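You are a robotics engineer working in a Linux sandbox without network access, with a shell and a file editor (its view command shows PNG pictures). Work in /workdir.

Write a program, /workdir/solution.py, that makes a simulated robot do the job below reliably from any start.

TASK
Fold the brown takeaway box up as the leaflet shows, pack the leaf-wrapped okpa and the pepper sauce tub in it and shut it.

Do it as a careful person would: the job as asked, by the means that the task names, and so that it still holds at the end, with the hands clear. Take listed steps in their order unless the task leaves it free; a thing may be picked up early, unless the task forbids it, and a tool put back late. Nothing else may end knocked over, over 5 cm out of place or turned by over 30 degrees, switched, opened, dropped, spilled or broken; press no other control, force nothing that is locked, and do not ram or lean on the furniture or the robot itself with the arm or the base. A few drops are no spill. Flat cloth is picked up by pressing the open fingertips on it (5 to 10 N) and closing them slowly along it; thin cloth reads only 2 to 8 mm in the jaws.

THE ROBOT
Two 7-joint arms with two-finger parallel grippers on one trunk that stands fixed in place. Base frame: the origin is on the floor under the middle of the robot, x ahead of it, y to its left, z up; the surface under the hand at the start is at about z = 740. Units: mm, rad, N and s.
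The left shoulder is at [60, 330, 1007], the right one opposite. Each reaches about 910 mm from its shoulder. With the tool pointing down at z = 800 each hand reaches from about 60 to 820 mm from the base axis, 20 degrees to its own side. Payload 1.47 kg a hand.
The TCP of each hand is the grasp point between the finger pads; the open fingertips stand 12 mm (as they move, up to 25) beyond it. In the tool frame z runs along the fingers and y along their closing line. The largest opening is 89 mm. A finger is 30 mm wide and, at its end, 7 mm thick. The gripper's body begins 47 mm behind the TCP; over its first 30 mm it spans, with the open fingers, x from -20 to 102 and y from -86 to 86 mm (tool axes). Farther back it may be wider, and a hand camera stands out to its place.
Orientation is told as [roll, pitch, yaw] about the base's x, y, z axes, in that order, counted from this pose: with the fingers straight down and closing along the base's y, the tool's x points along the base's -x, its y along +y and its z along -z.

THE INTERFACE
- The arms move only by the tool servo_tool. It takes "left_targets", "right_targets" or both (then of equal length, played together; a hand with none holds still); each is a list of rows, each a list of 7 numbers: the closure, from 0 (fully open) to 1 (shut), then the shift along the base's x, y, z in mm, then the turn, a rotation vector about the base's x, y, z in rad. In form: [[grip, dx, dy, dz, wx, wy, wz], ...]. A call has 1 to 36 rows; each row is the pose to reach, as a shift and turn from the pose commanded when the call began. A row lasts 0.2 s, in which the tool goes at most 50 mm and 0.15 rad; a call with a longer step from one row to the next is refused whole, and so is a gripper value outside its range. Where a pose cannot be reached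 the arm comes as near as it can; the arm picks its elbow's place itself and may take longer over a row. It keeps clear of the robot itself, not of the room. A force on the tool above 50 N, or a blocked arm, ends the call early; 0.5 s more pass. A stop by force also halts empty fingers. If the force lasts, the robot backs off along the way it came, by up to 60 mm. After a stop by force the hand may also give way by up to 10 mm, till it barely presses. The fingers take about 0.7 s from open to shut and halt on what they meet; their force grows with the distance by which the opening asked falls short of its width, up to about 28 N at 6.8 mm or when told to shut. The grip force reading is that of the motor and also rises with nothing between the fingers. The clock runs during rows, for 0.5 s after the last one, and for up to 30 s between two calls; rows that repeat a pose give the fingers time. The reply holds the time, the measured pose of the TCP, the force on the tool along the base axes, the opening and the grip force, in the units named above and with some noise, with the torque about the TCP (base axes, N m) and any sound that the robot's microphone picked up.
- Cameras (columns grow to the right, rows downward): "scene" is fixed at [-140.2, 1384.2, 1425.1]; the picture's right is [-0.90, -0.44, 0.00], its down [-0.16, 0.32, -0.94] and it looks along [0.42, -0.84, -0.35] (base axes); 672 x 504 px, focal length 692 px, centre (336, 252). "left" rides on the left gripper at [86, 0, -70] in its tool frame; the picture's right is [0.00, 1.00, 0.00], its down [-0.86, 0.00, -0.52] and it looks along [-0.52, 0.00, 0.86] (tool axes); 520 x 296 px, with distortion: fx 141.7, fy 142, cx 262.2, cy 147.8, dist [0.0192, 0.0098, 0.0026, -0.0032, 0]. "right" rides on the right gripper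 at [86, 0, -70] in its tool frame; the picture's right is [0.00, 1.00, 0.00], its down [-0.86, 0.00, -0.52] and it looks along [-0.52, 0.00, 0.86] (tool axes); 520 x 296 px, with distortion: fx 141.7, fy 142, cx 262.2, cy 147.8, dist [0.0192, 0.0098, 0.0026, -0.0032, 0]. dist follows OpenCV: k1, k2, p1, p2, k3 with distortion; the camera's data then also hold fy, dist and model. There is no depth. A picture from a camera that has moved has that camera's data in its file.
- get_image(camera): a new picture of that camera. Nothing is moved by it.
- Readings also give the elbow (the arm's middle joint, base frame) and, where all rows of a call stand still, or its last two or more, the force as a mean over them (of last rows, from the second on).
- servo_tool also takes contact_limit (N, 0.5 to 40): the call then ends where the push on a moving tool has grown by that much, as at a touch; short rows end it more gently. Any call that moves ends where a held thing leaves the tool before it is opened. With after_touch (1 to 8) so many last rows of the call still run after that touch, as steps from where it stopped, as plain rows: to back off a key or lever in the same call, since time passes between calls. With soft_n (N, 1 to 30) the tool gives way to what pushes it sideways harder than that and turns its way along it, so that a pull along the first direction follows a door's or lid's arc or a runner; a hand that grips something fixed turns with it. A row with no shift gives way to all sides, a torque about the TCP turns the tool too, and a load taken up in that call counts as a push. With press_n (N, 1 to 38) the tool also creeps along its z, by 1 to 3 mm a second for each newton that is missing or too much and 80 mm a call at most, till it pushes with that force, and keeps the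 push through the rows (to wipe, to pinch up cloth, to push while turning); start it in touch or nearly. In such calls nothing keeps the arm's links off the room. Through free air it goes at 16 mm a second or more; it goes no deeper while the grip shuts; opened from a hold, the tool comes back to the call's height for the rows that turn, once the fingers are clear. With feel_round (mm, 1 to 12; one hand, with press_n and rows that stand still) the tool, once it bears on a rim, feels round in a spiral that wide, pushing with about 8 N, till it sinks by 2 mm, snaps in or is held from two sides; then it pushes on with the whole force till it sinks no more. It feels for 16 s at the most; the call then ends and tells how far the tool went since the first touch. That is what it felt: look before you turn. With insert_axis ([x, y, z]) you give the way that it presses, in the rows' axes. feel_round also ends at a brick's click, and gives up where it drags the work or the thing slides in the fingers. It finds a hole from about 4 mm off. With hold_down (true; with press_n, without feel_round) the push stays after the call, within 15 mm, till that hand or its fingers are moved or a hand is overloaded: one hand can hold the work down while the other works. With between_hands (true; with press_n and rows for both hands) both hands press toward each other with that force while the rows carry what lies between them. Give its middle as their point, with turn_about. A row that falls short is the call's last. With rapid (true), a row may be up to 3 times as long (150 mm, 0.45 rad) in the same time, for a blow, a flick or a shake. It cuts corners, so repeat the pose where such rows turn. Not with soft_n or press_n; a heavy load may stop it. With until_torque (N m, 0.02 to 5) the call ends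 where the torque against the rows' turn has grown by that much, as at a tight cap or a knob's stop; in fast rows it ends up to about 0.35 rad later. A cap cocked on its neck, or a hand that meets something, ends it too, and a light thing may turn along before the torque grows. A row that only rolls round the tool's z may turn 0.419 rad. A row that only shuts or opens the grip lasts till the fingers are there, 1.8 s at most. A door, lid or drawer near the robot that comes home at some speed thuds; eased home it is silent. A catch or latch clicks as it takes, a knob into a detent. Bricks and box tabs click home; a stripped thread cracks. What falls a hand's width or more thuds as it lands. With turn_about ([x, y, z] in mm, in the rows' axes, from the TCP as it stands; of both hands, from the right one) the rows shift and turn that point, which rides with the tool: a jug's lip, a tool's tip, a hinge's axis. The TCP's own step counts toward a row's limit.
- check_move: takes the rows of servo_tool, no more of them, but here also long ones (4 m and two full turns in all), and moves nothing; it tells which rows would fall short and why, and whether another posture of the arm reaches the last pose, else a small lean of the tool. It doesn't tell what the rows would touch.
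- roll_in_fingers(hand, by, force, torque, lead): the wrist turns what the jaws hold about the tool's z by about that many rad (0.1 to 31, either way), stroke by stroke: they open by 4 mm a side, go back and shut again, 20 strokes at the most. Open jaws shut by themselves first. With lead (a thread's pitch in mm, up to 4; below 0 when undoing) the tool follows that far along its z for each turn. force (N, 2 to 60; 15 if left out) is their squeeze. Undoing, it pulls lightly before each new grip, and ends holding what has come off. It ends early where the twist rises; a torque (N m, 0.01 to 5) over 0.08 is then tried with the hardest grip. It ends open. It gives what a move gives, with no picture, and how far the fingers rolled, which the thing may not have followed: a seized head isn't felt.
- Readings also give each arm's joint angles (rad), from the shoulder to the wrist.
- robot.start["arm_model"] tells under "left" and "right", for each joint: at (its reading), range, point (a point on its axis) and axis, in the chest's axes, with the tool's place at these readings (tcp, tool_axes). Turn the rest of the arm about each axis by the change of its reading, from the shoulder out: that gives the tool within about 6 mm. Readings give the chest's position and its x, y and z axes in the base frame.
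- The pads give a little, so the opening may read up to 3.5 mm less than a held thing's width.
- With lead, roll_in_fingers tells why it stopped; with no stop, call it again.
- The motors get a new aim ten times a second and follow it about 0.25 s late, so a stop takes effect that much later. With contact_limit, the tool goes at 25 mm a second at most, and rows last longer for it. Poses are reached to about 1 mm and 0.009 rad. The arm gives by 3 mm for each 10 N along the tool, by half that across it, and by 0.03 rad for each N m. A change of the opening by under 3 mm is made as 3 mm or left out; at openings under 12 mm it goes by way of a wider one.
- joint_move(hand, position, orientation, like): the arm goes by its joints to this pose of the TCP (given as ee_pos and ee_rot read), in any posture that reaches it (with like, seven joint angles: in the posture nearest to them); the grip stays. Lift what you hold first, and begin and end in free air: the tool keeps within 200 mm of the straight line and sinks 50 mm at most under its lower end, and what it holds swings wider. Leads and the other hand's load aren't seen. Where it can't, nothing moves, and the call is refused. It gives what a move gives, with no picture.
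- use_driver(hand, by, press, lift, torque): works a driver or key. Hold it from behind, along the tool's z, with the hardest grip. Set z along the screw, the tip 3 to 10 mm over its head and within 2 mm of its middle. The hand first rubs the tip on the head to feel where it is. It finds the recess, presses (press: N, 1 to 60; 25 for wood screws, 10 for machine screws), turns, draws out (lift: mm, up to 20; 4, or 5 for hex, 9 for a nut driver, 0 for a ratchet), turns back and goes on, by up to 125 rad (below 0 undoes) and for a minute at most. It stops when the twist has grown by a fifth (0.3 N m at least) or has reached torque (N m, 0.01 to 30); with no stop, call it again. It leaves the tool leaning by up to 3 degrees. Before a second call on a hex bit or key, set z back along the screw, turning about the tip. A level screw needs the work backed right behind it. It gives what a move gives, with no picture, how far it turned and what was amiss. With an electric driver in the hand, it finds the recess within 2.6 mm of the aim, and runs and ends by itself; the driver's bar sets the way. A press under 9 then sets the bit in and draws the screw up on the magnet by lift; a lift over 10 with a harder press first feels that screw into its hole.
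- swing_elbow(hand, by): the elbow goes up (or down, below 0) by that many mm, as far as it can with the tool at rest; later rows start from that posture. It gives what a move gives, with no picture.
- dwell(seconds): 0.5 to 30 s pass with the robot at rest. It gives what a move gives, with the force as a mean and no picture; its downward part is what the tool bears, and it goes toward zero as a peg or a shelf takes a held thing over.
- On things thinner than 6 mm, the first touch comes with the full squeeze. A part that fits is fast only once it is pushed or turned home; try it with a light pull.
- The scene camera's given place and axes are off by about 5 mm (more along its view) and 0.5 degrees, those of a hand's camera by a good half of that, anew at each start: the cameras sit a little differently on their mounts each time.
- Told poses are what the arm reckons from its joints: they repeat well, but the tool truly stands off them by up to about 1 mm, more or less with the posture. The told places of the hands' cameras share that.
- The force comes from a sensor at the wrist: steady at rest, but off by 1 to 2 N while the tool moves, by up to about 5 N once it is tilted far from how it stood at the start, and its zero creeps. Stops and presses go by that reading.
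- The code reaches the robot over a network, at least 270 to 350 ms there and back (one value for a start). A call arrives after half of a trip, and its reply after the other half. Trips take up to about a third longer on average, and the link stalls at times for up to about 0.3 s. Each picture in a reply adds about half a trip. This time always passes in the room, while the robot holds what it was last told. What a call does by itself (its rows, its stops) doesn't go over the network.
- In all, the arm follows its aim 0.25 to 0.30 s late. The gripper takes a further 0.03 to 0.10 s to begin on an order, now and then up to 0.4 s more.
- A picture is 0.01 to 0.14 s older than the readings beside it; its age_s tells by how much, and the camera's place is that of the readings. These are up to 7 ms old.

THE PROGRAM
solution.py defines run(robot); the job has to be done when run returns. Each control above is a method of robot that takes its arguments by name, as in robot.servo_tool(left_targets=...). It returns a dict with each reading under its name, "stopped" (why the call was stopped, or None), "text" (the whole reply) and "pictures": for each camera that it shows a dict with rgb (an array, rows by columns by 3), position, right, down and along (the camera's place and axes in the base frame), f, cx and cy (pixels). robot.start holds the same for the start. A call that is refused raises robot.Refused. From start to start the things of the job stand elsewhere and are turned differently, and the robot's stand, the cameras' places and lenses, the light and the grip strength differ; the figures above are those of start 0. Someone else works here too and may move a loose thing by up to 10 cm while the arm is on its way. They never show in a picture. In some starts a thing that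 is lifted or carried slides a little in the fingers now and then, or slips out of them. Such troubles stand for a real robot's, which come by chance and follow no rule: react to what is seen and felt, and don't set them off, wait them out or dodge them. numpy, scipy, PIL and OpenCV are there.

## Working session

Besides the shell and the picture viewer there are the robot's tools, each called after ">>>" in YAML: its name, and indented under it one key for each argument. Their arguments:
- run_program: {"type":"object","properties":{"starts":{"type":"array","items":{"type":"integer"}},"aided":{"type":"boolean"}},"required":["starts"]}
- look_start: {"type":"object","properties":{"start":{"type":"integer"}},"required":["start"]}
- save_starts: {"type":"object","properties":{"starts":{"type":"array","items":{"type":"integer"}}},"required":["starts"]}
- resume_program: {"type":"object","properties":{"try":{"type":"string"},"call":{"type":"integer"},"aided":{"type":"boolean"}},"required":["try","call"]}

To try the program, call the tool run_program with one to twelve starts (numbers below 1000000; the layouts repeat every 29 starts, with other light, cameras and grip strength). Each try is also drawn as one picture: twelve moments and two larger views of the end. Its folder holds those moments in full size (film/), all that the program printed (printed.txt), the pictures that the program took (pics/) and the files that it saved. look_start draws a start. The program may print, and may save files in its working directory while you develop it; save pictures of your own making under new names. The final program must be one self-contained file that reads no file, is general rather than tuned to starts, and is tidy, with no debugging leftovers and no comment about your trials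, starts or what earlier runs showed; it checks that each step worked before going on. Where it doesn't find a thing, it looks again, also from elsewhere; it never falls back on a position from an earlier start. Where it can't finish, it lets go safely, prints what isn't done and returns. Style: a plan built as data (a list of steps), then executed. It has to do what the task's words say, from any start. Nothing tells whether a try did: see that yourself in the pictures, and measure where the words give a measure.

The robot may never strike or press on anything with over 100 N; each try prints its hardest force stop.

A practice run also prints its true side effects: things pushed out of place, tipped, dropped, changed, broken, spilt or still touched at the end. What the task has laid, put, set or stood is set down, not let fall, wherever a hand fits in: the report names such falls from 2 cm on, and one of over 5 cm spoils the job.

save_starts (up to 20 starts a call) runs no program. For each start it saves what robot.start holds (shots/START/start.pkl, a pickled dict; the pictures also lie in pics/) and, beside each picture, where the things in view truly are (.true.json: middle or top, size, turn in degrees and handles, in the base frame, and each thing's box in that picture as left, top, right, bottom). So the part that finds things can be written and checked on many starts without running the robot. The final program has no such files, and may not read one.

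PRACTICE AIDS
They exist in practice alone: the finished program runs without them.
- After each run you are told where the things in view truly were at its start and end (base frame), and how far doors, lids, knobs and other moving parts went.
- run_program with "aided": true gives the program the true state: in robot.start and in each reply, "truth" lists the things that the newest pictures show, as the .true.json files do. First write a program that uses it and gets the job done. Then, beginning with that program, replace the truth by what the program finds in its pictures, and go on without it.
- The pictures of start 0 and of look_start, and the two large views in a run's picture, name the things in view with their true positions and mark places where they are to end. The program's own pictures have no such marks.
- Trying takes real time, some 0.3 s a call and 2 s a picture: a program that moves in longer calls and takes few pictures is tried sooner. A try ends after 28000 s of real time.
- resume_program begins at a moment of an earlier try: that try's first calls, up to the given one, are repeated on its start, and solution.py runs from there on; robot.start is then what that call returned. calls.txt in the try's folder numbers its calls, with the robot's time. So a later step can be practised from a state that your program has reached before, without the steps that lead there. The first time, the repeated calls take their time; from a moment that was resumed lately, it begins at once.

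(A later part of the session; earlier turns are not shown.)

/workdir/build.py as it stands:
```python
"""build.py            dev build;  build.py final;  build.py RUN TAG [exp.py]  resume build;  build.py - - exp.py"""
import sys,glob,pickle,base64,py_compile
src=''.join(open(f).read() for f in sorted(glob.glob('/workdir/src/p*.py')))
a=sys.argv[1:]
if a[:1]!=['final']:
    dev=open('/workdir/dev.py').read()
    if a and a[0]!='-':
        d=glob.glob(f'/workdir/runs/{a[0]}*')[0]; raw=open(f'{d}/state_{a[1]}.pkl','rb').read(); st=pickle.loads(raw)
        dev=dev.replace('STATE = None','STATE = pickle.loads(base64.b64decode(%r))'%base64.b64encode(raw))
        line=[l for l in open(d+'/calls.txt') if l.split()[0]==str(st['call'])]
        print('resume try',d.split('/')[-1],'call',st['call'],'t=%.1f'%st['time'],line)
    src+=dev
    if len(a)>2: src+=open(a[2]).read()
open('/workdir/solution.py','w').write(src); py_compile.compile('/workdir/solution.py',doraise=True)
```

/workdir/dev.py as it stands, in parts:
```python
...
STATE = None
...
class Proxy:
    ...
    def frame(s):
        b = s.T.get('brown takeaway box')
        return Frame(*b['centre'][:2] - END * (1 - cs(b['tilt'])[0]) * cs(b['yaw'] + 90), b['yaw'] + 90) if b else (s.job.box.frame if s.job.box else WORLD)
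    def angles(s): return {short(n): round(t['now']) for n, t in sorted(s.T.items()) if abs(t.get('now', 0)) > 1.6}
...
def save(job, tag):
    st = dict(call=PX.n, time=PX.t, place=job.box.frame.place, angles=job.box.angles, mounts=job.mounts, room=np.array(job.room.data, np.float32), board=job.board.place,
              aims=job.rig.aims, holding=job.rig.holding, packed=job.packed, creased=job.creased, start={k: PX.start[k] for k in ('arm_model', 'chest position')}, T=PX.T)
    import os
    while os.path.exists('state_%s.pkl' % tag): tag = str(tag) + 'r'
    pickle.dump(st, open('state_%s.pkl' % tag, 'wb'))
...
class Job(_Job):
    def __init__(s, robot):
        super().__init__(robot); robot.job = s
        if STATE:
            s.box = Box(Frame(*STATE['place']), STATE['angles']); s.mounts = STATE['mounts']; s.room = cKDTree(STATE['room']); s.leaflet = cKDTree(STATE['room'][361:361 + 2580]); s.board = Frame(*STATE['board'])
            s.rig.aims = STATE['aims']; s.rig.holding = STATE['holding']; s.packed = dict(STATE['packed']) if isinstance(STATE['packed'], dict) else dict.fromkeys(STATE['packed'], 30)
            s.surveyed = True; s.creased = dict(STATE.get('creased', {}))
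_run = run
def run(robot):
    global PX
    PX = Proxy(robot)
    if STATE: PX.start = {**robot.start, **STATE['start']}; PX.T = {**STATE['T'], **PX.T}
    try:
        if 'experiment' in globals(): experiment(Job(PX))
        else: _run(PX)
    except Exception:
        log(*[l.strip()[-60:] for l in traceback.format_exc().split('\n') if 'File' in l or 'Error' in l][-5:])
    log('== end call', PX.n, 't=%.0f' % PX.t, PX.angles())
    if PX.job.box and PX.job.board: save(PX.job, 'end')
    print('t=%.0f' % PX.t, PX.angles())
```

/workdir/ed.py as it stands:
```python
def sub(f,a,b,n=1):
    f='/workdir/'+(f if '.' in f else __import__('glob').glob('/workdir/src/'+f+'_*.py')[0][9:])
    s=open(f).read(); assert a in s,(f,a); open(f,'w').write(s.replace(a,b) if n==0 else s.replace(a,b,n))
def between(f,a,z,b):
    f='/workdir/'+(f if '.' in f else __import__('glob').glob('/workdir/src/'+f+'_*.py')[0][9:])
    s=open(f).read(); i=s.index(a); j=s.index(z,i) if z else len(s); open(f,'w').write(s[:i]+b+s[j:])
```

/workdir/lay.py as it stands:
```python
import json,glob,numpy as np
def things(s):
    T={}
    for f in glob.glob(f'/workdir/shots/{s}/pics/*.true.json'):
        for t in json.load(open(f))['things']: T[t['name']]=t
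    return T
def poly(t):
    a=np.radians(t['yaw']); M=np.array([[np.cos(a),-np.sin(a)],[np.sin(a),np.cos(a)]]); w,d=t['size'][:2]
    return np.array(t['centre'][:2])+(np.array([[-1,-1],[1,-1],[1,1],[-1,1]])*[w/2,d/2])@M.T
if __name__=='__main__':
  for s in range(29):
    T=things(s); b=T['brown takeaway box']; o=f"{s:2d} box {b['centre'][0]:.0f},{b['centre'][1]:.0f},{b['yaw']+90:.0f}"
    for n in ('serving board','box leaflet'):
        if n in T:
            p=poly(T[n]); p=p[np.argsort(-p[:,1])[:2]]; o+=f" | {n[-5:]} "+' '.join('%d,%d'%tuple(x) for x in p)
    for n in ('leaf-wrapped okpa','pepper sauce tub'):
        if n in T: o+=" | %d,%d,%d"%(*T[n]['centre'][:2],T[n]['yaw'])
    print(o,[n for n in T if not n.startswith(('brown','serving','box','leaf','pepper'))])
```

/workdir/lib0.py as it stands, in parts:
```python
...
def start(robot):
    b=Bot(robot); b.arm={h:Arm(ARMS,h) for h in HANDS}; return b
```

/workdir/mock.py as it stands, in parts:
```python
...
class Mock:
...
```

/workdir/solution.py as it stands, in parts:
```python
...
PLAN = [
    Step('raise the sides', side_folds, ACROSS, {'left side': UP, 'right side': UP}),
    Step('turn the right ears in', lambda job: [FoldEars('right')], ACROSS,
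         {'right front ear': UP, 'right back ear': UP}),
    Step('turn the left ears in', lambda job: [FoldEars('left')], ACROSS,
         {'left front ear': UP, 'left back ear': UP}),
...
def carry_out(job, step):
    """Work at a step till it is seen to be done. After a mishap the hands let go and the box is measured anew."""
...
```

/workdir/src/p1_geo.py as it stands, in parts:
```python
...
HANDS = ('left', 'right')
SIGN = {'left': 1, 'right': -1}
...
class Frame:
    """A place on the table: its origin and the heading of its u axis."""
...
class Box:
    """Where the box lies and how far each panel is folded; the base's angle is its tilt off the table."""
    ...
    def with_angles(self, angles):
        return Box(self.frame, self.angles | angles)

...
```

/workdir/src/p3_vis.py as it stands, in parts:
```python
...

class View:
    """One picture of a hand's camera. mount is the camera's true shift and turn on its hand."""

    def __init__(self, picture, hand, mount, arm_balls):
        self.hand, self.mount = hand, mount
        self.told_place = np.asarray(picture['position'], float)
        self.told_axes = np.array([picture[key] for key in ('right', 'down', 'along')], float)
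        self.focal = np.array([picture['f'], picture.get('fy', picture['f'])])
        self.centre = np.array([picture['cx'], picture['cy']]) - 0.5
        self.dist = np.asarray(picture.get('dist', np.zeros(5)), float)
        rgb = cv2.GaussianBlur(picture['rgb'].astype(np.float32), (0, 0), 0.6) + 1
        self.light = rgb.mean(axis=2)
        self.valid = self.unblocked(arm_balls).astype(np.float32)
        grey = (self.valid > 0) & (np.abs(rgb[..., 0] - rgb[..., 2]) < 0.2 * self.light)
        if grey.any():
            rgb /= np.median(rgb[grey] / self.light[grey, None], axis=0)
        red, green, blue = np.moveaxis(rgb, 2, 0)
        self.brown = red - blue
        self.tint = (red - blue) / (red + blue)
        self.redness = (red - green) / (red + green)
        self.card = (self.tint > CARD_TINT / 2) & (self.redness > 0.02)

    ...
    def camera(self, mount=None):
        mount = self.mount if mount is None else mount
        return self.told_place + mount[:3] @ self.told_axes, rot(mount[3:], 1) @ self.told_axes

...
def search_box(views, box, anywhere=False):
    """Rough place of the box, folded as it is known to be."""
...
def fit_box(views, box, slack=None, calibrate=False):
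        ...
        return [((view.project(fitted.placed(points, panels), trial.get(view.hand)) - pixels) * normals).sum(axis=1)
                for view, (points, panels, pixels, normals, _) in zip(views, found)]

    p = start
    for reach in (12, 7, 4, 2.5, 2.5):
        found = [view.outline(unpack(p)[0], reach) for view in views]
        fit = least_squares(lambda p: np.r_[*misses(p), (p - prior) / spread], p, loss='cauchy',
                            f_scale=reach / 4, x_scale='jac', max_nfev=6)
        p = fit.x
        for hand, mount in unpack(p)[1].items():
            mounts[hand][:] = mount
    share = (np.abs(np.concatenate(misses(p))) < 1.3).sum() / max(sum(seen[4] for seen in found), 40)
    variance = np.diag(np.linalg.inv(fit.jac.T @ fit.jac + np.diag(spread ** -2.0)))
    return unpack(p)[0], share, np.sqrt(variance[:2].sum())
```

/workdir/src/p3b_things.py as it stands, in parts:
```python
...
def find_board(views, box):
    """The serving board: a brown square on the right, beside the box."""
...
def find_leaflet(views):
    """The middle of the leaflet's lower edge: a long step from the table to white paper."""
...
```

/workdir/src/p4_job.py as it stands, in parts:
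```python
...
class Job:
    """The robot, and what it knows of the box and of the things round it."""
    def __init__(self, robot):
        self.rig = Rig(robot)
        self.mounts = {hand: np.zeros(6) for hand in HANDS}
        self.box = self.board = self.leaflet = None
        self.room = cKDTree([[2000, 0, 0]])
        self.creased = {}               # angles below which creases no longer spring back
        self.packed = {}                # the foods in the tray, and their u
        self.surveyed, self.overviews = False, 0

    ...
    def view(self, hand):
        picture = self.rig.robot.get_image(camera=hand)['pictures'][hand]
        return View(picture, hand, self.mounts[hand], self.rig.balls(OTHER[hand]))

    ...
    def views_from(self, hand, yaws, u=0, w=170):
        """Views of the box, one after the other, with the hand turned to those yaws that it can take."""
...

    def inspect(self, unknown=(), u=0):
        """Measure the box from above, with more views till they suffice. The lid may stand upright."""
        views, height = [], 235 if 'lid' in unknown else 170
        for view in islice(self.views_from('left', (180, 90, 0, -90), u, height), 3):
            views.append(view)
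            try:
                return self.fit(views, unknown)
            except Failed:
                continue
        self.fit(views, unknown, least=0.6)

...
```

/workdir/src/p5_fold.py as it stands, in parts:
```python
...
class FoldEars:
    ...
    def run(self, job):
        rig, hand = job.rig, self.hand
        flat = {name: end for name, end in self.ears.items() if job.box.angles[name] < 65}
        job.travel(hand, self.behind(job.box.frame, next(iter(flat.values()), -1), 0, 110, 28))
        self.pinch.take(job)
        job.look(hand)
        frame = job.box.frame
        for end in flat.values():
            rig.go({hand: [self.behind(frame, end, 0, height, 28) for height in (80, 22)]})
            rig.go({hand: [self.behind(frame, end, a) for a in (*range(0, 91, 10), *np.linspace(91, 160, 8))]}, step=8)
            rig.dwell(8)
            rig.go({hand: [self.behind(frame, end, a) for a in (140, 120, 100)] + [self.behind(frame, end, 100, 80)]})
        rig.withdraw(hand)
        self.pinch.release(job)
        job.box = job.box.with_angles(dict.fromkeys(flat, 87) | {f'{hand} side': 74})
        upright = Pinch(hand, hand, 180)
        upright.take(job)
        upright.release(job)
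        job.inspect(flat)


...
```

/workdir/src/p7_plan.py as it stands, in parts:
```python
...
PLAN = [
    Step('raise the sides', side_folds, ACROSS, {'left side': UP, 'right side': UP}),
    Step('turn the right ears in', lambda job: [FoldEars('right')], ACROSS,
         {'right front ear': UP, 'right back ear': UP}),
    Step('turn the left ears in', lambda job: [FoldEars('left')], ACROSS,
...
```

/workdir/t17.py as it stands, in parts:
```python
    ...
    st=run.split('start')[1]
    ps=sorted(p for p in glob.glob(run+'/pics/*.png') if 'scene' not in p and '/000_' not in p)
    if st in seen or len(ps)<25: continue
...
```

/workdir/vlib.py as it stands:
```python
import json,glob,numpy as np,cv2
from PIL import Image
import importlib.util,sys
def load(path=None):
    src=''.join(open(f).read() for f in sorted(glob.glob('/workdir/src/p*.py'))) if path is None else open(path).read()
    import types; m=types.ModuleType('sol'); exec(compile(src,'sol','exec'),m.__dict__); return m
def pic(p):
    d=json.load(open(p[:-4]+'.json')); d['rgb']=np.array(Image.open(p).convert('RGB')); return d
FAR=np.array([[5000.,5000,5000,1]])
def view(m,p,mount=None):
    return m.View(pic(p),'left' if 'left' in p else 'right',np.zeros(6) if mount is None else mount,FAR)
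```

```bash
cd /workdir && cat mock.py mock_extra.py | head -150; ls runs/088_start1021/pics | grep png | tr '\n' ' '
```

```text
import pickle,sys,glob,time,os
from lay import things
G={}; exec(''.join(open(f).read() for f in sorted(glob.glob('src/p*.py'))),G); globals().update({k:v for k,v in G.items() if not k.startswith('__')})
NOM={'side':87,'ear':87,'inner wall':22,'wing':92,'flap':72,'back wall':46}
class Mock:
    class Refused(Exception): pass
    def __init__(s,start):
        s.start=start; s.r={k:v for k,v in start.items() if k.startswith(('left_','right_'))}; s.arms={h:Arm(start,h) for h in HANDS}; s.worst=[99,99]; s.job=None; s.nj=0; s.elb={}; s.k=-1; s.lim=set()
    def put(s,h,tcp,axes,j=None):
        s.r[h+'_ee_pos']=tcp; s.r[h+'_ee_rot']=Rotation.from_matrix(axes@FINGERS_DOWN).as_euler('xyz')
        if j is None:
            a=s.arms[h]; j=np.array(s.r[h+'_joint angles'],float)
            for _ in range(60):
                p,R,P,A=a.chain(j); e=np.r_[(tcp-p)/200,Rotation.from_matrix(axes@R.T).as_rotvec()]
                if np.abs(e).max()<2e-3: break
                J=np.vstack([np.cross(A,p-P).T/200,A.T]); d=J.T@np.linalg.solve(J@J.T+1e-4*np.eye(6),e); j=j+d*min(1,0.08/np.abs(d).max())
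            else: j=None
            if j is not None and a.spare_turn(j)<0: s.lim.add('%s%d@%d'%(h[0],np.argmin(np.minimum(j-a.low,a.high-j))+1,s.k))
        if h=='right' and j is not None:
            for q in np.linspace(np.array(s.r[h+'_joint angles']),j,1 if s.servo else 8)[::-1] if not s.servo else [j]:
                y=s.arms[h].chain(q)[2][3,1]; s.elb[s.k]=min(s.elb.get(s.k,0),y)
        if j is None: print('   NOIK',h,s.job.box.frame.local(tcp).round()); return
        if abs(j[6]-s.r[h+'_joint angles'][6])>3 and s.servo: print('   J7 WRAP',h)
        s.r[h+'_joint angles']=j
        B=[s.arms[k].balls(np.array(s.r[k+'_joint angles']),s.r[k+'_finger_gap']) for k in HANDS]
        s.worst=np.minimum(s.worst,[gap_between(*B),min(gap_to(s.job.room,b) for b in B)])
    def reply(s): return {**s.r,'stopped':None,'text':'heard: click, click'}
    def dwell(s,seconds): return s.reply()
    def joint_move(s,hand,position,orientation,like):
        s.nj+=1; s.servo=False; s.put(hand,np.array(position),Rotation.from_euler('xyz',orientation).as_matrix()@FINGERS_DOWN,np.array(like)); return s.reply()
    def servo_tool(s,**kw):
        s.servo=True
        for h in HANDS:
            rows=kw.get(h+'_targets')
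            if not rows: continue
            assert len(rows)<=36; R=np.array([[0]*7]+rows); assert np.linalg.norm(np.diff(R[:,1:4],axis=0),axis=1).max()<=50,'step'
            Q=Rotation.from_rotvec(R[:,4:]); assert (Q[1:]*Q[:-1].inv()).magnitude().max()<=0.15,'turn'
            p=np.array(s.r[h+'_ee_pos']); A=Rotation.from_euler('xyz',s.r[h+'_ee_rot']).as_matrix()@FINGERS_DOWN
            for r in rows[::-1][::5][::-1]:
                s.r[h+'_finger_gap']=max(3,(1-r[0])*89)+2*(45<(1-r[0])*89<49.5 and s.k in (9,10)); s.r[h+'_finger_force']=9.5*(45<(1-r[0])*89<49.5 and s.k in (9,10)); s.put(h,p+r[1:4],Rotation.from_rotvec(r[4:]).as_matrix()@A)
            s.r[h+'_ft_force']=-np.array(kw.get('insert_axis',[0,0,0]))*kw.get('press_n',0)+4*Z*(kw.get('contact_limit')==20)
        return s.reply()
class MJob(Job):
    def view(s,hand): return None
    def fit(s,views,unknown=(),**k):
        s.box=s.box.with_angles({n:v for n in unknown for k,v in NOM.items() if n.endswith(k) and 'lid' not in unknown})
    def survey(s):
        s.surveyed=True
        s.overview(); t=T['brown takeaway box']; s.box=Box(Frame(*t['centre'][:2],t['yaw']+90))
        V=[View(start['pictures'][h],h,np.zeros(6),np.array([[0,0,0,1.]])) for h in HANDS]
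        t=T.get('serving board'); s.board=Frame(*t['centre'][:2],t['yaw']) if t else Frame(460,-220,10)
        t=T.get('box leaflet'); lf=find_leaflet(V)
        if t: lf=Frame(*Frame(*t['centre'][:2],t['yaw']+90).point([-96.5,0,0])[:2],t['yaw']+90)
        s.true=cKDTree(lf.point(lf.local(leaflet_points(lf))*[1,210/230,1])); lf=Frame(*lf.point([0,float(os.environ.get('DY',0)),0])[:2],lf.heading); s.leaflet=cKDTree(leaflet_points(lf)); s.room=cKDTree(np.vstack([board_points(s.board),s.leaflet.data,cloth_points(V)]))
        for hand in ('right','left'):
            n=len(list(islice(s.views_from(hand, SIGN[hand] * np.array([0, 90, 180, 270, 45, 135]), 20, 130),3))); assert n==3,n
exec(open('mock_extra.py').read()) if os.path.exists('mock_extra.py') else None
bo=G['best_of']
def best_of(choices,clearance):
    c=bo(choices,clearance); r=clearance(c,-99)
    if isinstance(c,np.ndarray): out.append('g%d'%r*int(r<14))
    elif isinstance(c[0],Frame): out.append('%d,%d,%d'%tuple(c[0].place)+(' %s>%s y%d h%d/%d'%(c[1].hand[0],c[1].name[0],c[1].yaw,c[1].hold[2],np.hypot(*c[1].hold[3])) if isinstance(c[1],FoldFlap) and 'side' in c[1].name else '')+(' r%d'%r if r<14 else ''))
    elif isinstance(c[0],list):
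        P=np.array([f.place for f in c[0]]); P[:,2]=np.degrees(np.unwrap(np.radians(P[:,2]))); F=[Frame(*p) for a,b in zip(P,P[1:]) for p in np.linspace(a,b,6)]
        g=[(job.true.query(Box(f,job.box.angles).placed())[0].min(), job.room.query(Box(f,job.box.angles).placed())[0].min() if min(F[0].distance_to(f),F[-1].distance_to(f))>25 else 99) for f in F]
        SL.append(np.min(g,axis=0)); out.append('<%s%s%s>'%(c[1].hand[0],c[1].side[0],' r%d'%r if r<14 else ''))
    return c
G['best_of']=best_of
for s in (map(int,sys.argv[1:]) if len(sys.argv)>1 else range(29)):
    start=pickle.load(open(f'shots/{s}/start.pkl','rb')); T=things(s); out=[]; SL=[]; t0=time.time()
    m=Mock(start); job=m.job=MJob(m)
    try:
        job.survey()
        for m.k,step in enumerate(PLAN):
            for _ in range(2):
                if not is_done(job,step): do(job,step)
            assert is_done(job,step),step.title
            out.append('|')
        m.k=12; finish(job)
    except Failed as e: out.append('FAILED %s'%e)
    print(s,*out,'worst',np.round(m.worst),'slide',np.min(SL,axis=0).round(),'J',m.nj,'ELB',*['%d:%d'%(k,y) for k,y in m.elb.items() if y<-372],*sorted(m.lim),'%.0fs'%(time.time()-t0),flush=True)
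if os.environ.get('V'):
    _tr=MJob.travel
    def travel(s,hand,pose):
        try: _tr(s,hand,pose)
        except Failed:
            print('travel',hand,s.box.frame.local(s.rig.pose(hand)[:3]).round(),'->',s.box.frame.local(pose[:3]).round(),pose[3:].round(),s.rig.arms[hand].solve(pose),s.rig.holding); raise
    MJob.travel=travel

def _ff(food):
    t=T.get('leaf-wrapped okpa' if food.name=='okpa' else 'pepper sauce tub')
    return Frame(*t['centre'][:2],t['yaw']) if t else job.board
Food.find=property(lambda food: lambda *a: _ff(food))
def _cp(s,food): next(s.views_from('right',(0,-90,90,180))); s.packed[food.name]=30
MJob.check_packed=_cp
000_left.png 000_right.png 000_scene.png 002_right.png 005_right.png 008_left.png 010_left.png 013_right.png 015_right.png 018_right.png 023_left.png 026_left.png 028_left.png 034_left.png 035_right.png 040_left.png 069_left.png 073_left.png 080_left.png 086_right.png 087_left.png 092_right.png 119_left.png 122_left.png 130_left.png 134_left.png 138_right.png 154_right.png 164_left.png 168_left.png 174_left.png 180_right.png 183_left.png 195_left.png 205_left.png 212_right.png 215_left.png 223_left.png 233_left.png 240_right.png 244_left.png 251_left.png 261_left.png 268_right.png 272_left.png 279_left.png 289_left.png 296_right.png 300_left.png 307_left.png 317_left.png 324_right.png 327_left.png 335_left.png 344_left.png 
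```

```bash
cd /workdir && cat > t18.py <<'EOF'
from vlib import *
import sys
m=load(sys.argv[1] if len(sys.argv)>1 else None); d='runs/088_start1021/pics/'
mounts={'left':np.zeros(6),'right':np.zeros(6)}
def V(*ns):
    out=[]
    for n in ns:
        p=glob.glob(d+'%03d_*.png'%n)[0]; h='left' if 'left' in p else 'right'
        extra=[m.colour_cast(pic(d+'000_%s.png'%h))] if hasattr(m,'colour_cast') else []
        out.append(m.View(pic(p),h,mounts[h],*extra,FAR))
    return out
job=m.Job.__new__(m.Job); job.creased={}
views=V(2,5,8,10); job.box=m.fit_box(views,m.search_box(views,m.Box(m.WORLD),anywhere=True))[0]; job.board=m.find_board(views,job.box)
for ns in ((13,15,18),(23,26,28)):
    views=V(*ns); job.box,share,_=m.fit_box(views,m.search_box(views[-1:],job.box),calibrate=True); print(share,job.box.frame.place.round(1),mounts)
fb=m.fit_box
def fit_box(*a,**k):
    r=fb(*a,**k); print('    share %.2f doubt %.1f'%r[1:],r[0].frame.place.round(1),{''.join(w[0] for w in n.split()):round(a) for n,a in r[0].angles.items() if a}); return r
m.fit_box=fit_box
def fit(ns,unknown=(),at=None,**ang):
    if at: job.box=m.Box(m.Frame(*at),job.box.angles)
    job.box=job.box.with_angles({k.replace('_',' '):v for k,v in ang.items()}); print(ns)
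    try: job.fit(V(*ns),unknown,0.75 if unknown else 0.42)
    except m.Failed as e: print('  ',e)
fit((34,35));fit((40,));fit((69,),['left side'],left_side=87,left_front_ear=-10,left_back_ear=-10)
fit((73,));fit((80,),at=(450,255,10),left_side=87);fit((86,87));fit((92,));fit((119,),['right side'],right_side=87,right_front_ear=-10,right_back_ear=-10)
fit((122,));fit((130,),at=(410,235,10),left_side=87);fit((134,));fit((138,),left_side=87);fit((154,),right_front_ear=87,right_back_ear=87,right_side=74)
fit((164,),['right front ear','right back ear'],right_side=87);fit((168,));fit((174,),at=(470,235,10));fit((180,));fit((183,))
EOF
python3 t18.py
```

```text
0.9654255319148937 [365.  240.8  -8.9] {'left': array([0., 0., 0., 0., 0., 0.]), 'right': array([ 0.94032242,  2.94322886, -3.12431985, -0.18381573,  0.19708263,
        0.0825394 ])}
0.956989247311828 [365.  241.9  -8.8] {'left': array([-2.66008319,  3.57170038, -4.85447115, -0.24844679,  0.18317324,
        0.04768073]), 'right': array([ 0.94032242,  2.94322886, -3.12431985, -0.18381573,  0.19708263,
        0.0825394 ])}
(34, 35)
    share 0.99 doubt 0.3 [364.9 240.9  -8.8] {}
(40,)
    share 0.99 doubt 0.4 [366.8 245.7  -8.9] {}
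(69,)
    share 0.98 doubt 0.5 [363.3 236.3  -8. ] {'ls': 86, 'lfe': -8, 'lbe': -8}
(73,)
    share 0.96 doubt 0.5 [363.6 235.8  -8.2] {'ls': 84, 'lfe': -8, 'lbe': -9}
(80,)
    share 0.98 doubt 0.5 [448.9 254.6   9.6] {'ls': 84, 'lfe': -9, 'lbe': -8}
(86, 87)
    share 0.96 doubt 0.2 [449.  254.9   9.7] {'ls': 87, 'lfe': -9, 'lbe': -9}
(92,)
    share 0.99 doubt 0.4 [449.4 254.3   9.6] {'ls': 88, 'lfe': -8, 'lbe': -9}
(119,)
    share 0.99 doubt 0.8 [450.1 257.2   9.9] {'ls': 86, 'lfe': -8, 'lbe': -8, 'rs': 87, 'rfe': -8, 'rbe': -6}
(122,)
    share 0.90 doubt 0.4 [448.9 260.3   9.4] {'ls': 88, 'lfe': -2, 'lbe': -9, 'rs': 82, 'rfe': -10, 'rbe': -6}
(130,)
    share 0.85 doubt 0.5 [408.3 239.1   9.4] {'ls': 89, 'lfe': -3, 'lbe': -9, 'rs': 81, 'rfe': -10, 'rbe': -6}
(134,)
    share 0.87 doubt 0.4 [408.6 238.3   9.4] {'ls': 87, 'lfe': -2, 'lbe': -7, 'rs': 83, 'rfe': -9, 'rbe': -6}
(138,)
    share 0.99 doubt 0.8 [408.9 237.1   9.5] {'ls': 88, 'lfe': -6, 'lbe': -7, 'rs': 83, 'rfe': -7, 'rbe': -6}
(154,)
    share 0.93 doubt 0.5 [409.5 237.2   9.6] {'ls': 86, 'lfe': -8, 'lbe': -7, 'rs': 75, 'rfe': 87, 'rbe': 87}
(164,)
    share 0.99 doubt 0.5 [408.5 239.2   9.8] {'ls': 86, 'lfe': -8, 'lbe': -8, 'rs': 86, 'rfe': 85, 'rbe': 92}
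(168,)
    share 0.91 doubt 0.5 [408.2 239.4   9.6] {'ls': 85, 'lfe': -8, 'lbe': -8, 'rs': 86, 'rfe': 87, 'rbe': 92}
(174,)
    share 0.97 doubt 0.5 [469.3 235.7   9.7] {'ls': 85, 'lfe': -8, 'lbe': -8, 'rs': 86, 'rfe': 87, 'rbe': 92}
(180,)
    share 0.98 doubt 0.4 [470.  234.2   9.9] {'ls': 86, 'lfe': -8, 'lbe': -7, 'rs': 86, 'rfe': 88, 'rbe': 92}
(183,)
    share 0.94 doubt 0.6 [469.1 235.1   9.8] {'ls': 86, 'lfe': -8, 'lbe': -10, 'rs': 90, 'rfe': 88, 'rbe': 92}
```

>>> save_starts:
  starts: [1021,1024,300,301,302,303,304,305,306,307,308,309,310,311,312,313,314,315,316,317]

```text
shots/1021: start.pkl, pics/000_scene.true.json, pics/000_right.true.json, pics/000_left.true.json
shots/1024: start.pkl, pics/000_scene.true.json, pics/000_right.true.json, pics/000_left.true.json
shots/300: start.pkl, pics/000_scene.true.json, pics/000_right.true.json, pics/000_left.true.json
shots/301: start.pkl, pics/000_scene.true.json, pics/000_right.true.json, pics/000_left.true.json
shots/302: start.pkl, pics/000_scene.true.json, pics/000_right.true.json, pics/000_left.true.json
shots/303: start.pkl, pics/000_scene.true.json, pics/000_right.true.json, pics/000_left.true.json
shots/304: start.pkl, pics/000_scene.true.json, pics/000_right.true.json, pics/000_left.true.json
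shots/305: start.pkl, pics/000_scene.true.json, pics/000_right.true.json, pics/000_left.true.json
shots/306: start.pkl, pics/000_scene.true.json, pics/000_right.true.json, pics/000_left.true.json
shots/307: start.pkl, pics/000_scene.true.json, pics/000_right.true.json, pics/000_left.true.json
shots/308: start.pkl, pics/000_scene.true.json, pics/000_right.true.json, pics/000_left.true.json
shots/309: start.pkl, pics/000_scene.true.json, pics/000_right.true.json, pics/000_left.true.json
shots/310: start.pkl, pics/000_scene.true.json, pics/000_right.true.json, pics/000_left.true.json
shots/311: start.pkl, pics/000_scene.true.json, pics/000_right.true.json, pics/000_left.true.json
shots/312: start.pkl, pics/000_scene.true.json, pics/000_right.true.json, pics/000_left.true.json
shots/313: start.pkl, pics/000_scene.true.json, pics/000_right.true.json, pics/000_left.true.json
shots/314: start.pkl, pics/000_scene.true.json, pics/000_right.true.json, pics/000_left.true.json
shots/315: start.pkl, pics/000_scene.true.json, pics/000_right.true.json, pics/000_left.true.json
shots/316: start.pkl, pics/000_scene.true.json, pics/000_right.true.json, pics/000_left.true.json
shots/317: start.pkl, pics/000_scene.true.json, pics/000_right.true.json, pics/000_left.true.json
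```

```bash
cd /workdir && cat > replay.py <<'EOF'
"""replay.py RUNDIR [source]: the real vision on the recorded pictures, with mock arms"""
import sys,pickle,glob,os
from vlib import *
d=glob.glob('runs/'+sys.argv[1]+'*')[0]; st=d.split('start')[1]
m=load(sys.argv[2] if len(sys.argv)>2 else d+'/solution.py'); globals().update({k:v for k,v in m.__dict__.items() if not k.startswith('__')})
src=open('mock.py').read(); exec(src[src.index('class Mock'):src.index('class MJob')])
pics=iter(sorted(p for p in glob.glob(d+'/pics/*.png') if '/000_' not in p))
def get_image(s,camera):
    p=next(pics); assert camera in p,(camera,p); print(p.split('/')[-1][:-4],end=' '); return {'pictures':{camera:pic(p)}}
Mock.get_image=get_image
fb=m.fit_box
def fit_box(*a,**k):
    r=fb(*a,**k); print('    share %.2f doubt %.1f'%r[1:],r[0].frame.place.round(1),{''.join(w[0] for w in n.split()):round(a) for n,a in r[0].angles.items() if a}); return r
m.fit_box=fit_box
mk=Mock(pickle.load(open(f'shots/{st}/start.pkl','rb'))); job=mk.job=m.Job(mk)
for mk.k,step in enumerate(PLAN):
    print('==',step.title)
    if not m.carry_out(job,step): break
EOF
timeout 500 python3 replay.py 088_start1021 2>&1 | tail -50 | cut -c1-200
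```

```text
== raise the sides
002_right 005_right 008_left 010_left     share 0.66 doubt 0.7 [361.3 244.6  -8.6] {}
013_right 015_right 018_right     share 0.97 doubt 0.3 [365.  240.8  -8.9] {}
023_left 026_left 028_left     share 0.96 doubt 0.3 [365.  241.9  -8.8] {}
034_left 035_right     share 0.99 doubt 0.3 [364.9 240.9  -8.8] {}
040_left     share 1.00 doubt 0.4 [366.9 245.7  -8.9] {}
069_left     share 0.98 doubt 0.5 [363.3 236.3  -8. ] {'ls': 86, 'lfe': -8, 'lbe': -8}
073_left     share 0.96 doubt 0.5 [363.6 235.8  -8.2] {'ls': 84, 'lfe': -8, 'lbe': -9}
080_left     share 0.99 doubt 0.5 [448.9 254.6   9.6] {'ls': 84, 'lfe': -9, 'lbe': -8}
086_right 087_left     share 0.95 doubt 0.2 [449.  255.    9.7] {'ls': 87, 'lfe': -9, 'lbe': -9}
092_right     share 1.00 doubt 0.4 [449.4 254.3   9.6] {'ls': 88, 'lfe': -9, 'lbe': -9}
119_left     share 0.99 doubt 0.8 [450.  257.3   9.9] {'ls': 86, 'lfe': -8, 'lbe': -8, 'rs': 87, 'rfe': -8, 'rbe': -6}
== turn the right ears in
122_left     share 0.90 doubt 0.4 [448.9 260.3   9.4] {'ls': 88, 'lfe': -2, 'lbe': -9, 'rs': 82, 'rfe': -10, 'rbe': -6}
130_left     share 0.86 doubt 0.4 [408.4 239.3   9.4] {'ls': 89, 'lfe': -3, 'lbe': -9, 'rs': 81, 'rfe': -10, 'rbe': -6}
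134_left     share 0.87 doubt 0.4 [408.6 238.3   9.4] {'ls': 87, 'lfe': -2, 'lbe': -9, 'rs': 83, 'rfe': -9, 'rbe': -6}
138_right     share 0.99 doubt 0.8 [408.9 237.1   9.5] {'ls': 88, 'lfe': -6, 'lbe': -9, 'rs': 83, 'rfe': -7, 'rbe': -6}
154_right     share 0.94 doubt 0.5 [409.5 237.2   9.6] {'ls': 86, 'lfe': -8, 'lbe': -7, 'rs': 75, 'rfe': 87, 'rbe': 87}
164_left     share 0.99 doubt 0.5 [408.5 239.2   9.8] {'ls': 86, 'lfe': -8, 'lbe': -8, 'rs': 86, 'rfe': 85, 'rbe': 92}
== turn the left ears in
168_left     share 0.89 doubt 0.5 [408.  241.3   9.4] {'ls': 87, 'lfe': -5, 'lbe': -8, 'rs': 83, 'rfe': 90, 'rbe': 92}
174_left     share 0.81 doubt 0.4 [469.1 239.2   9.4] {'ls': 89, 'lfe': -5, 'lbe': -9, 'rs': 81, 'rfe': 90, 'rbe': 92}
180_right     share 0.98 doubt 0.4 [470.1 234.3   9.8] {'ls': 86, 'lfe': -8, 'lbe': -7, 'rs': 86, 'rfe': 90, 'rbe': 92}
183_left     share 0.94 doubt 0.6 [469.1 235.2   9.7] {'ls': 86, 'lfe': -8, 'lbe': -10, 'rs': 89, 'rfe': 90, 'rbe': 92}
195_left     share 0.96 doubt 0.4 [469.3 234.8   9.9] {'ls': 74, 'lfe': 87, 'lbe': 87, 'rs': 87, 'rfe': 88, 'rbe': 92}
205_left     share 0.98 doubt 0.5 [469.8 236.1  10.3] {'ls': 86, 'lfe': 83, 'lbe': 91, 'rs': 86, 'rfe': 88, 'rbe': 93}
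== raise the front wall and lock it
Traceback (most recent call last):
  File "/workdir/replay.py", line 18, in <module>
    if not m.carry_out(job,step): break
           ~~~~~~~~~~~^^^^^^^^^^
  File "sol", line 1657, in carry_out
  File "sol", line 1639, in do
  File "sol", line 1056, in slide_box
  File "sol", line 1018, in take
  File "sol", line 899, in look
  File "sol", line 871, in view
  File "/workdir/replay.py", line 9, in get_image
    p=next(pics); assert camera in p,(camera,p); print(p.split('/')[-1][:-4],end=' '); return {'pictures':{camera:pic(p)}}
                         ^^^^^^^^^^^
AssertionError: ('left', 'runs/088_start1021/pics/212_right.png')
```

```bash
cd /workdir && python3 - <<'EOF'
from PIL import Image
d='runs/088_start1021/pics/'
names=['122_left','130_left','168_left','174_left','183_left','205_left']
im=Image.new('RGB',(1040,296*3))
for k,n in enumerate(names): im.paste(Image.open(d+n+'.png'),(520*(k%2),296*(k//2)))
im.save('/tmp/a.png')
EOF
```

```text
(no output)
```

View /tmp/a.png

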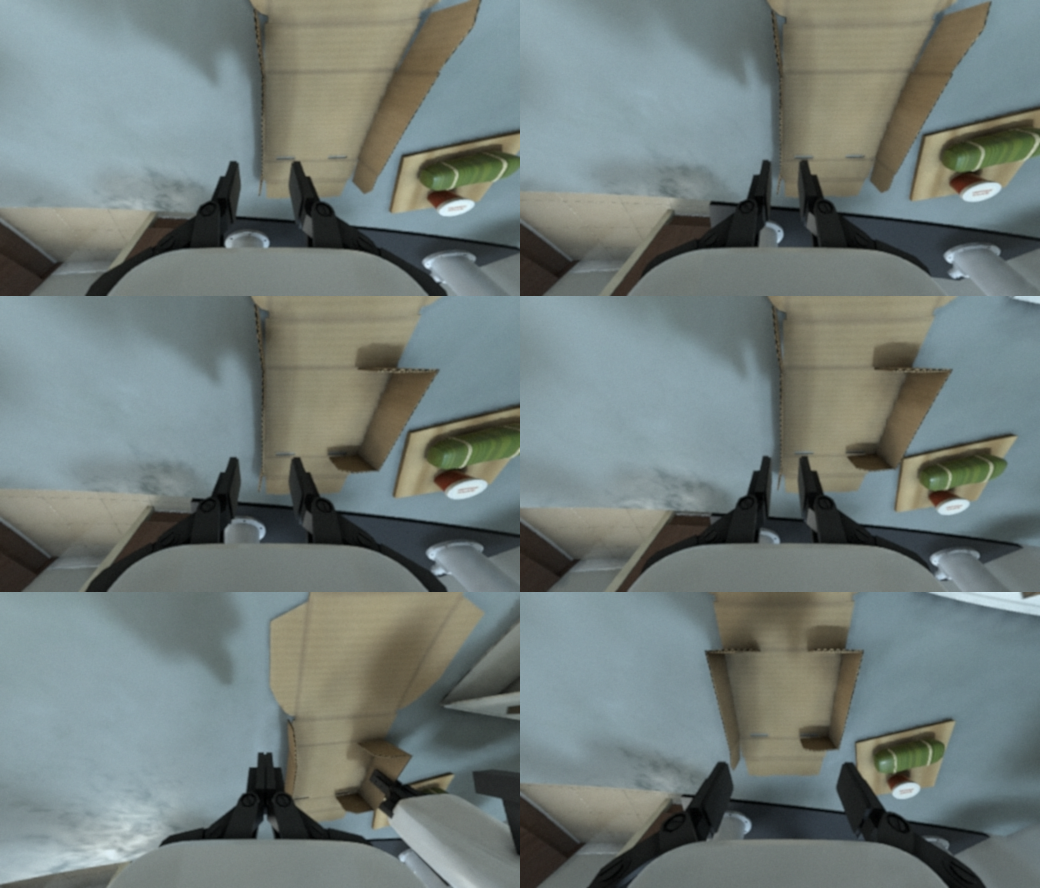

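```bash
cd /workdir && cat > t19.py <<'EOF'
from vlib import *
import sys
m=load(sys.argv[1] if len(sys.argv)>1 else None); d='runs/088_start1021/pics/'
mounts={'left':np.array([-2.66,3.57,-4.85,-.248,.183,.048]),'right':np.array([.94,2.94,-3.12,-.184,.197,.083])}
def V(n):
    p=glob.glob(d+'%03d_*.png'%n)[0]; h='left' if 'left' in p else 'right'
    extra=[m.colour_cast(pic(d+'000_%s.png'%h))] if hasattr(m,'colour_cast') else []
    return m.View(pic(p),h,mounts[h],*extra,FAR)
A={'left side':87,'left front ear':-8,'left back ear':-8,'right side':87,'right front ear':-8,'right back ear':-8}
B=A|{'right front ear':87,'right back ear':90}
rng=np.random.default_rng(0)
for n,at,ang in ((122,(450,257,10),A),(130,(409,236,10),A),(134,(409,237,10),A),(138,(409,237,10),A),(154,(409,237,10),B|{'right side':74}),(168,(408.5,238,10),B),(174,(470,235,10),B)):
    v=V(n); out=[]; err=[]
    for k in range(25):
        a={x:y+rng.normal(0,2) for x,y in ang.items()}
        b,share,doubt=m.fit_box([v],m.Box(m.Frame(*at+rng.normal(0,[1.5,1.5,.3])),a),dict.fromkeys(a,2))
        ch={x:round(b.angles[x]) for x in a if abs(b.angles[x]-a[x])>15}; err.append([*b.frame.place-at,share])
        if ch: out.append((ch,round(share,2)))
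    print(n,np.mean(err,0).round(2),np.std(err,0).round(2),out)
EOF
python3 t19.py final_v1.py
```

```text
122 [-1.09  3.3  -0.56  0.89] [0.04 0.13 0.03 0.02] [({'left front ear': 17}, np.float64(0.87)), ({'left front ear': 19}, np.float64(0.88)), ({'left front ear': 10}, np.float64(0.83)), ({'left front ear': 12}, np.float64(0.88))]
130 [-0.51  1.64 -0.48  0.93] [0.13 1.62 0.12 0.05] []
134 [-0.35  1.08 -0.48  0.94] [0.02 0.04 0.02 0.03] []
138 [-0.18  0.14 -0.43  0.99] [0.01 0.13 0.05 0.  ] []
154 [ 0.43  0.17 -0.42  0.94] [0.04 0.02 0.01 0.  ] []
168 [-0.53  3.02 -0.63  0.85] [0.16 1.07 0.15 0.06] [({'left front ear': 24}, np.float64(0.81)), ({'left front ear': 25}, np.float64(0.8)), ({'right side': 15}, np.float64(0.76))]
174 [-0.81  2.48 -0.48  0.86] [0.11 1.59 0.14 0.07] [({'left front ear': 10}, np.float64(0.74))]
```

```bash
cd /workdir && cat > t20.py <<'EOF'
from vlib import *
seen=set(); E=[]
def tints(p):
    P=pic(p); rgb=cv2.GaussianBlur(P['rgb'].astype(np.float32),(0,0),1.5)+1; light=rgb.mean(2)
    return (rgb[...,0]-rgb[...,2])/(rgb[...,0]+rgb[...,2]),light
def mode(raw):
    e=np.arange(-.4,.6,.01); h=np.histogram(raw,e)[0].astype(np.float32); h=cv2.GaussianBlur(h[:,None],(0,0),2)[:,0]; return e[:-1]+.005,h
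for run in sorted(glob.glob('runs/0[6-9]*'),reverse=True):
    st=run.split('start')[1]
    ps=sorted(p for p in glob.glob(run+'/pics/*.png') if 'scene' not in p and '/000_' not in p)
    if st in seen or len(ps)<25 or not glob.glob(run+'/pics/002_*'): continue
    seen.add(st)
    for hand in ('left','right'):
        T=[];first=None
        for p in [p for p in ps if hand in p][:12]:
            t,l=tints(p); ok=l>0.3*np.median(l[:148]); ok[230:]=False; c,h=mode(t[ok])
            if first is None: first=c[h.argmax()]
            w=np.abs(c-first)<.09; T.append(c[w][h[w].argmax()])
        T=np.median(T); t,l=tints(run+'/pics/000_%s.png'%hand); br=l>np.median(l); c,h=mode(t); c2,h2=mode(t[br])
        top=np.sort(h2[c2>c2[h2.argmax()]+.12].max()/h2.max(),axis=None)[0]
        E.append([c[h.argmax()]-T,c2[h2.argmax()]-T,np.percentile(t[br],25)-T,np.percentile(t[br],15)-T,np.median(t)-T,top])
E=np.array(E); print(len(E)); print(E.mean(0).round(3)); print(E.min(0).round(3)); print(E.max(0).round(3))
for s in sorted(glob.glob('shots/*')):
    o=[]
    for hand in ('left','right'):
        t,l=tints(s+'/pics/000_%s.png'%hand); br=l>np.median(l); c2,h2=mode(t[br]); o.append('%.2f/%.2f'%(np.percentile(t[br],25),c2[h2.argmax()]))
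    print(s[6:],*o,end=' | ')
EOF
python3 t20.py
```

```text
116
[ 0.011  0.004 -0.004 -0.008  0.028  0.362]
[-0.005 -0.02  -0.024 -0.029  0.008  0.054]
[0.045 0.055 0.024 0.001 0.051 0.851]
0 0.00/0.01 -0.01/-0.00 | 1 0.02/0.03 -0.01/-0.00 | 10 0.03/0.04 -0.00/0.01 | 1021 -0.10/-0.09 -0.05/-0.04 | 1024 -0.06/-0.05 -0.12/-0.11 | 11 -0.04/-0.03 -0.03/-0.00 | 12 0.07/0.07 -0.03/-0.01 | 13 -0.03/-0.02 -0.01/-0.00 | 14 -0.06/-0.05 -0.03/-0.02 | 15 0.00/0.02 -0.05/-0.04 | 16 -0.02/-0.01 -0.03/-0.02 | 17 0.03/0.04 -0.05/-0.04 | 18 0.04/0.05 0.03/0.07 | 19 -0.03/-0.01 -0.00/0.02 | 2 0.00/0.02 0.03/0.04 | 20 0.03/0.04 0.03/0.04 | 21 0.03/0.04 -0.02/0.02 | 22 -0.01/-0.00 0.00/0.01 | 23 -0.02/-0.01 -0.01/-0.00 | 24 0.03/0.05 0.03/0.06 | 25 -0.07/-0.06 -0.03/-0.00 | 26 -0.02/-0.01 0.02/0.04 | 27 0.05/0.06 0.06/0.09 | 28 0.01/0.02 0.01/0.02 | 3 -0.01/-0.00 -0.00/0.01 | 300 -0.03/-0.02 -0.04/-0.02 | 301 0.03/0.04 -0.00/0.02 | 302 0.03/0.04 0.02/0.04 | 303 0.02/0.03 0.05/0.06 | 304 0.00/0.01 0.02/0.03 | 305 -0.03/-0.02 -0.03/-0.02 | 306 0.01/0.03 0.01/0.02 | 307 -0.01/0.01 0.06/0.07 | 308 0.04/0.05 0.03/0.04 | 309 0.01/0.02 -0.01/-0.00 | 310 -0.04/-0.04 -0.01/-0.00 | 311 -0.02/-0.01 -0.04/-0.03 | 312 0.03/0.04 -0.00/0.01 | 313 -0.06/-0.05 -0.06/-0.05 | 314 -0.03/-0.01 -0.04/-0.00 | 315 0.03/0.05 0.03/0.05 | 316 -0.06/-0.05 -0.06/-0.01 | 317 -0.02/-0.01 0.05/0.06 | 4 0.01/0.02 0.00/0.01 | 5 0.03/0.04 0.04/0.06 | 6 0.03/0.05 0.05/0.06 | 7 -0.00/0.01 -0.02/-0.01 | 8 0.01/0.02 0.01/0.03 | 9 0.01/0.02 -0.02/-0.01 | 
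```

```bash
cd /workdir && cat > /tmp/e3.py <<'EOF'
import sys; sys.path.insert(0,'/workdir')
from ed import *
sub('p3','''class View:
    """One picture of a hand's camera. mount is the camera's true shift and turn on its hand."""

    def __init__(self, picture, hand, mount, arm_balls):
''','''def tint_of(rgb):
    """Above 0 for brown and below 0 for blue."""
    return (rgb[..., 0] - rgb[..., 2]) / (rgb[..., 0] + rgb[..., 2])


def colour_cast(picture):
    """The tint that a camera gives to grey things. From high up, these are most of what is bright."""
    rgb = cv2.GaussianBlur(picture['rgb'].astype(np.float32), (0, 0), 1.5) + 1
    light = rgb.mean(axis=2)
    return np.percentile(tint_of(rgb)[light >= np.median(light)], 25)


class View:
    """One picture of a hand's camera. mount is the camera's true shift and turn on its hand, and cast its tint."""

    def __init__(self, picture, hand, mount, cast, arm_balls):
''')
sub('p3',"(np.abs(rgb[..., 0] - rgb[..., 2]) < 0.2 * self.light)","(np.abs(tint_of(rgb) - cast) < 0.09)")
sub('p3',"self.tint = (red - blue) / (red + blue)","self.tint = tint_of(rgb)")
sub('p3',"        p = fit.x\n","        p = np.clip(fit.x, start - 5 * spread, start + 5 * spread)\n")
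sub('p4',"""        self.box = self.board = self.leaflet = None
""","""        self.casts = {hand: colour_cast(robot.start['pictures'][hand]) for hand in HANDS}
        self.box = self.board = self.leaflet = None
""")
sub('p4',"View(picture, hand, self.mounts[hand], self.rig","View(picture, hand, self.mounts[hand], self.casts[hand], self.rig")
between('p4','    def inspect(self',"            views.append(view)\n",'''    def inspect(self, unknown=(), u=0):
        """Measure the box from above, with more views till they suffice.

        The lid may stand upright, and ears show best from across the tray.
        """
        views, height = [], 235 if 'lid' in unknown else 170
        hand, yaws = next(((side, (90 * SIGN[side], 0, 180)) for side in HANDS if f'{side} front ear' in unknown),
                          ('left', (180, 90, 0, -90)))
        for view in islice(self.views_from(hand, yaws, u, height), 3):
''')
sub('p5',"job.inspect(flat)","job.inspect(self.ears)")
sub('mock.py',"View(start['pictures'][h],h,np.zeros(6),","View(start['pictures'][h],h,np.zeros(6),s.casts[h],")
sub('vlib.py',"np.zeros(6) if mount is None else mount,FAR)","np.zeros(6) if mount is None else mount,m.colour_cast(pic(p[:p.rindex('/')]+'/000_%s.png'%('left' if 'left' in p else 'right'))),FAR)")
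sub('dev.py',"mounts=job.mounts,","mounts=job.mounts, casts=job.casts,")
sub('dev.py',"            s.surveyed = True;","            s.casts = STATE.get('casts', dict.fromkeys(HANDS, 0.0)); s.surveyed = True;")
sub('dev.py',"PX.start = {**robot.start, **STATE['start']};","PX.start = {**robot.start, **STATE['start'], 'pictures': dict.fromkeys(HANDS, {'rgb': np.ones((9, 9, 3))})};")
EOF
python3 /tmp/e3.py; python3 t19.py; cat > t21.py <<'EOF'
from vlib import *
m=load()
d='runs/088_start1024/pics/'; mounts={'left':np.zeros(6),'right':np.zeros(6)}
def V(*ns):
    ps=[glob.glob(d+'%03d_*.png'%n)[0] for n in ns]
    return [view(m,p,mounts['left' if 'left' in p else 'right']) for p in ps]
views=V(2,5,8,10); box=m.fit_box(views,m.search_box(views,m.Box(m.WORLD),anywhere=True))[0]; print(box.frame.place,m.find_board(views,box).place,m.find_leaflet(views).place)
views=V(13,15,18); box,share,_=m.fit_box(views,m.search_box(views[-1:],box),calibrate=True); print(share,box.frame.place,mounts)
for v in V(2,5): print([f(v,lambda p:9) and f(v,lambda p:9).place.round() for f in (m.find_okpa,m.find_tub)])
EOF
python3 t21.py; python3 build.py; ./M | cut -c1-170
```

```text
122 [-1.08  3.25 -0.56  0.89] [0.04 0.16 0.07 0.02] []
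130 [-0.53  1.95 -0.53  0.91] [0.12 1.64 0.14 0.07] []
134 [-0.36  1.03 -0.48  0.95] [0.01 0.06 0.02 0.03] []
138 [-0.18  0.16 -0.42  0.99] [0.01 0.13 0.05 0.  ] []
154 [ 0.43  0.17 -0.42  0.94] [0.05 0.02 0.02 0.  ] []
168 [-0.57  3.18 -0.66  0.84] [0.13 0.92 0.15 0.05] []
174 [-0.79  2.56 -0.5   0.85] [0.12 1.6  0.14 0.08] []
[428.54442105 229.24879206  32.91613593] [448. -96.   3.] [ 636. -192.    0.]
0.9852216748768473 [428.15783987 226.6637275   32.99775188] {'left': array([0., 0., 0., 0., 0., 0.]), 'right': array([ 9.97031991e-01,  2.91941133e+00, -1.90413485e-03,  1.14516595e-01,
        4.06395807e-01,  2.71921612e-02])}
[array([ 409., -103.,   97.]), array([495., -96.,   0.])]
[array([ 408., -104.,   96.]), array([495., -97.,   0.])]
0 | 430,130,50 | 430,130,50 | worst [ 16. -13.] slide [105. 37.] J 67  11:-378 12:-378 5s
1 r>l h90/10 r>r | worst [ 16. -12.] slide [36. 42.] J 69  11:-379 12:-379 6s
2 | worst [ 16. -12.] slide [83. 45.] J 67  9:-372 11:-378 12:-378 5s
3 l>l h90/10 r>r | worst [ 16. -13.] slide [96. 20.] J 67  9:-378 11:-378 12:-378 5s
4 r>r h0/22 l>l h90/22 <lr> | worst [ 16. -13.] slide [104. 91.] J 68  11:-378 12:-378 5s
5 | worst [ 16. -14.] slide [24. 29.] J 67  11:-378 12:-378 5s
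6 l>l 450,255,10 r>r | 410,235,10 | 470,235,10 | 485,225,20 | 450,170,60 | 370,190,30 | 400,190,95 | 420,190,115 | 440,170,75 | 440,170,75 | 440,170,75 | 440,170,75 | wor
7 l>r h-90/23 450,235,20 l>l h90/22 <lr> | 390,215,20 | 490,255,10 | 485,225,20 | worst [ 16. -13.] slide [33. 16.] J 70  11:-379 12:-379 16s
8 | worst [ 16. -13.] slide [146. 99.] J 67  11:-378 12:-378 5s
9 | 430,215,0 | 410,130,50 | 410,130,50 | worst [ 16. -13.] slide [61. 34.] J 71  11:-379 12:-379 6s
10 | worst [ 16. -13.] slide [ 8. 17.] J 67  11:-378 12:-378 5s
11 l>l 401,245,-4 r>r h-90/23 | 390,255,10 | 485,245,20 | 430,150,40 | 430,150,40 | 460,150,115 | 460,150,115 | 480,150,95 | 480,150,95 | 480,150,95 | 440,170,75 | worst 
12 l>l 466,180,18 r>r | worst [ 16. -13.] slide [112. 81.] J 68  11:-378 12:-378 6s
13 | worst [ 16. -13.] slide [63. 80.] J 67  11:-379 12:-379 6s
14 l>l 450,215,10 r>r | 430,215,10 | 470,235,10 | 485,205,20 | 430,150,50 | 430,150,50 | 440,130,85 | worst [ 16. -13.] slide [23. 19.] J 75  9s
15 | worst [ 16. -13.] slide [96. 88.] J 67  11:-378 12:-378 6s
16 r>r h0/22 l>l h90/22 <lr> | worst [ 16. -14.] slide [76. 26.] J 69  11:-378 12:-378 8s
17 | worst [ 16. -13.] slide [78. 83.] J 67  11:-379 12:-379 6s
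18 | worst [ 16. -13.] slide [86. 83.] J 67  11:-378 12:-378 6s
19 | worst [ 16. -14.] slide [25. 31.] J 67  11:-378 12:-378 6s
20 r>r l>l h90/22 <lr> | 430,215,10 | worst [ 16. -13.] slide [42. 55.] J 72  11:-378 12:-378 8s
21 | worst [ 16. -13.] slide [132. 69.] J 67  11:-378 12:-378 6s
22 | worst [ 16. -13.] slide [60. 59.] J 67  11:-379 12:-379 6s
23 l>l 443,226,-15 r>r | 443,226,-15 | 443,226,-15 | 390,150,50 | 390,150,50 | 440,150,85 | 420,150,95 | 420,150,95 | 420,150,95 | 420,150,95 | 420,150,95 | worst [ 16. -
24 | worst [ 16. -13.] slide [59. 54.] J 68  0:-375 11:-378 12:-378 6s
25 | 410,235,10 | 410,130,50 | 410,130,50 | 440,130,85 | 440,130,85 | 440,130,85 | 440,130,85 | 440,130,85 | 440,130,85 | worst [ 16. -14.] slide [15. 18.] J 72  7s
26 | worst [ 16. -13.] slide [ 3. 14.] J 67  11:-378 12:-378 6s
27 | worst [ 16. -13.] slide [74. 50.] J 68  11:-378 12:-378 5s
28 | worst [ 16. -14.] slide [97. 99.] J 67  11:-378 12:-378 5s
```

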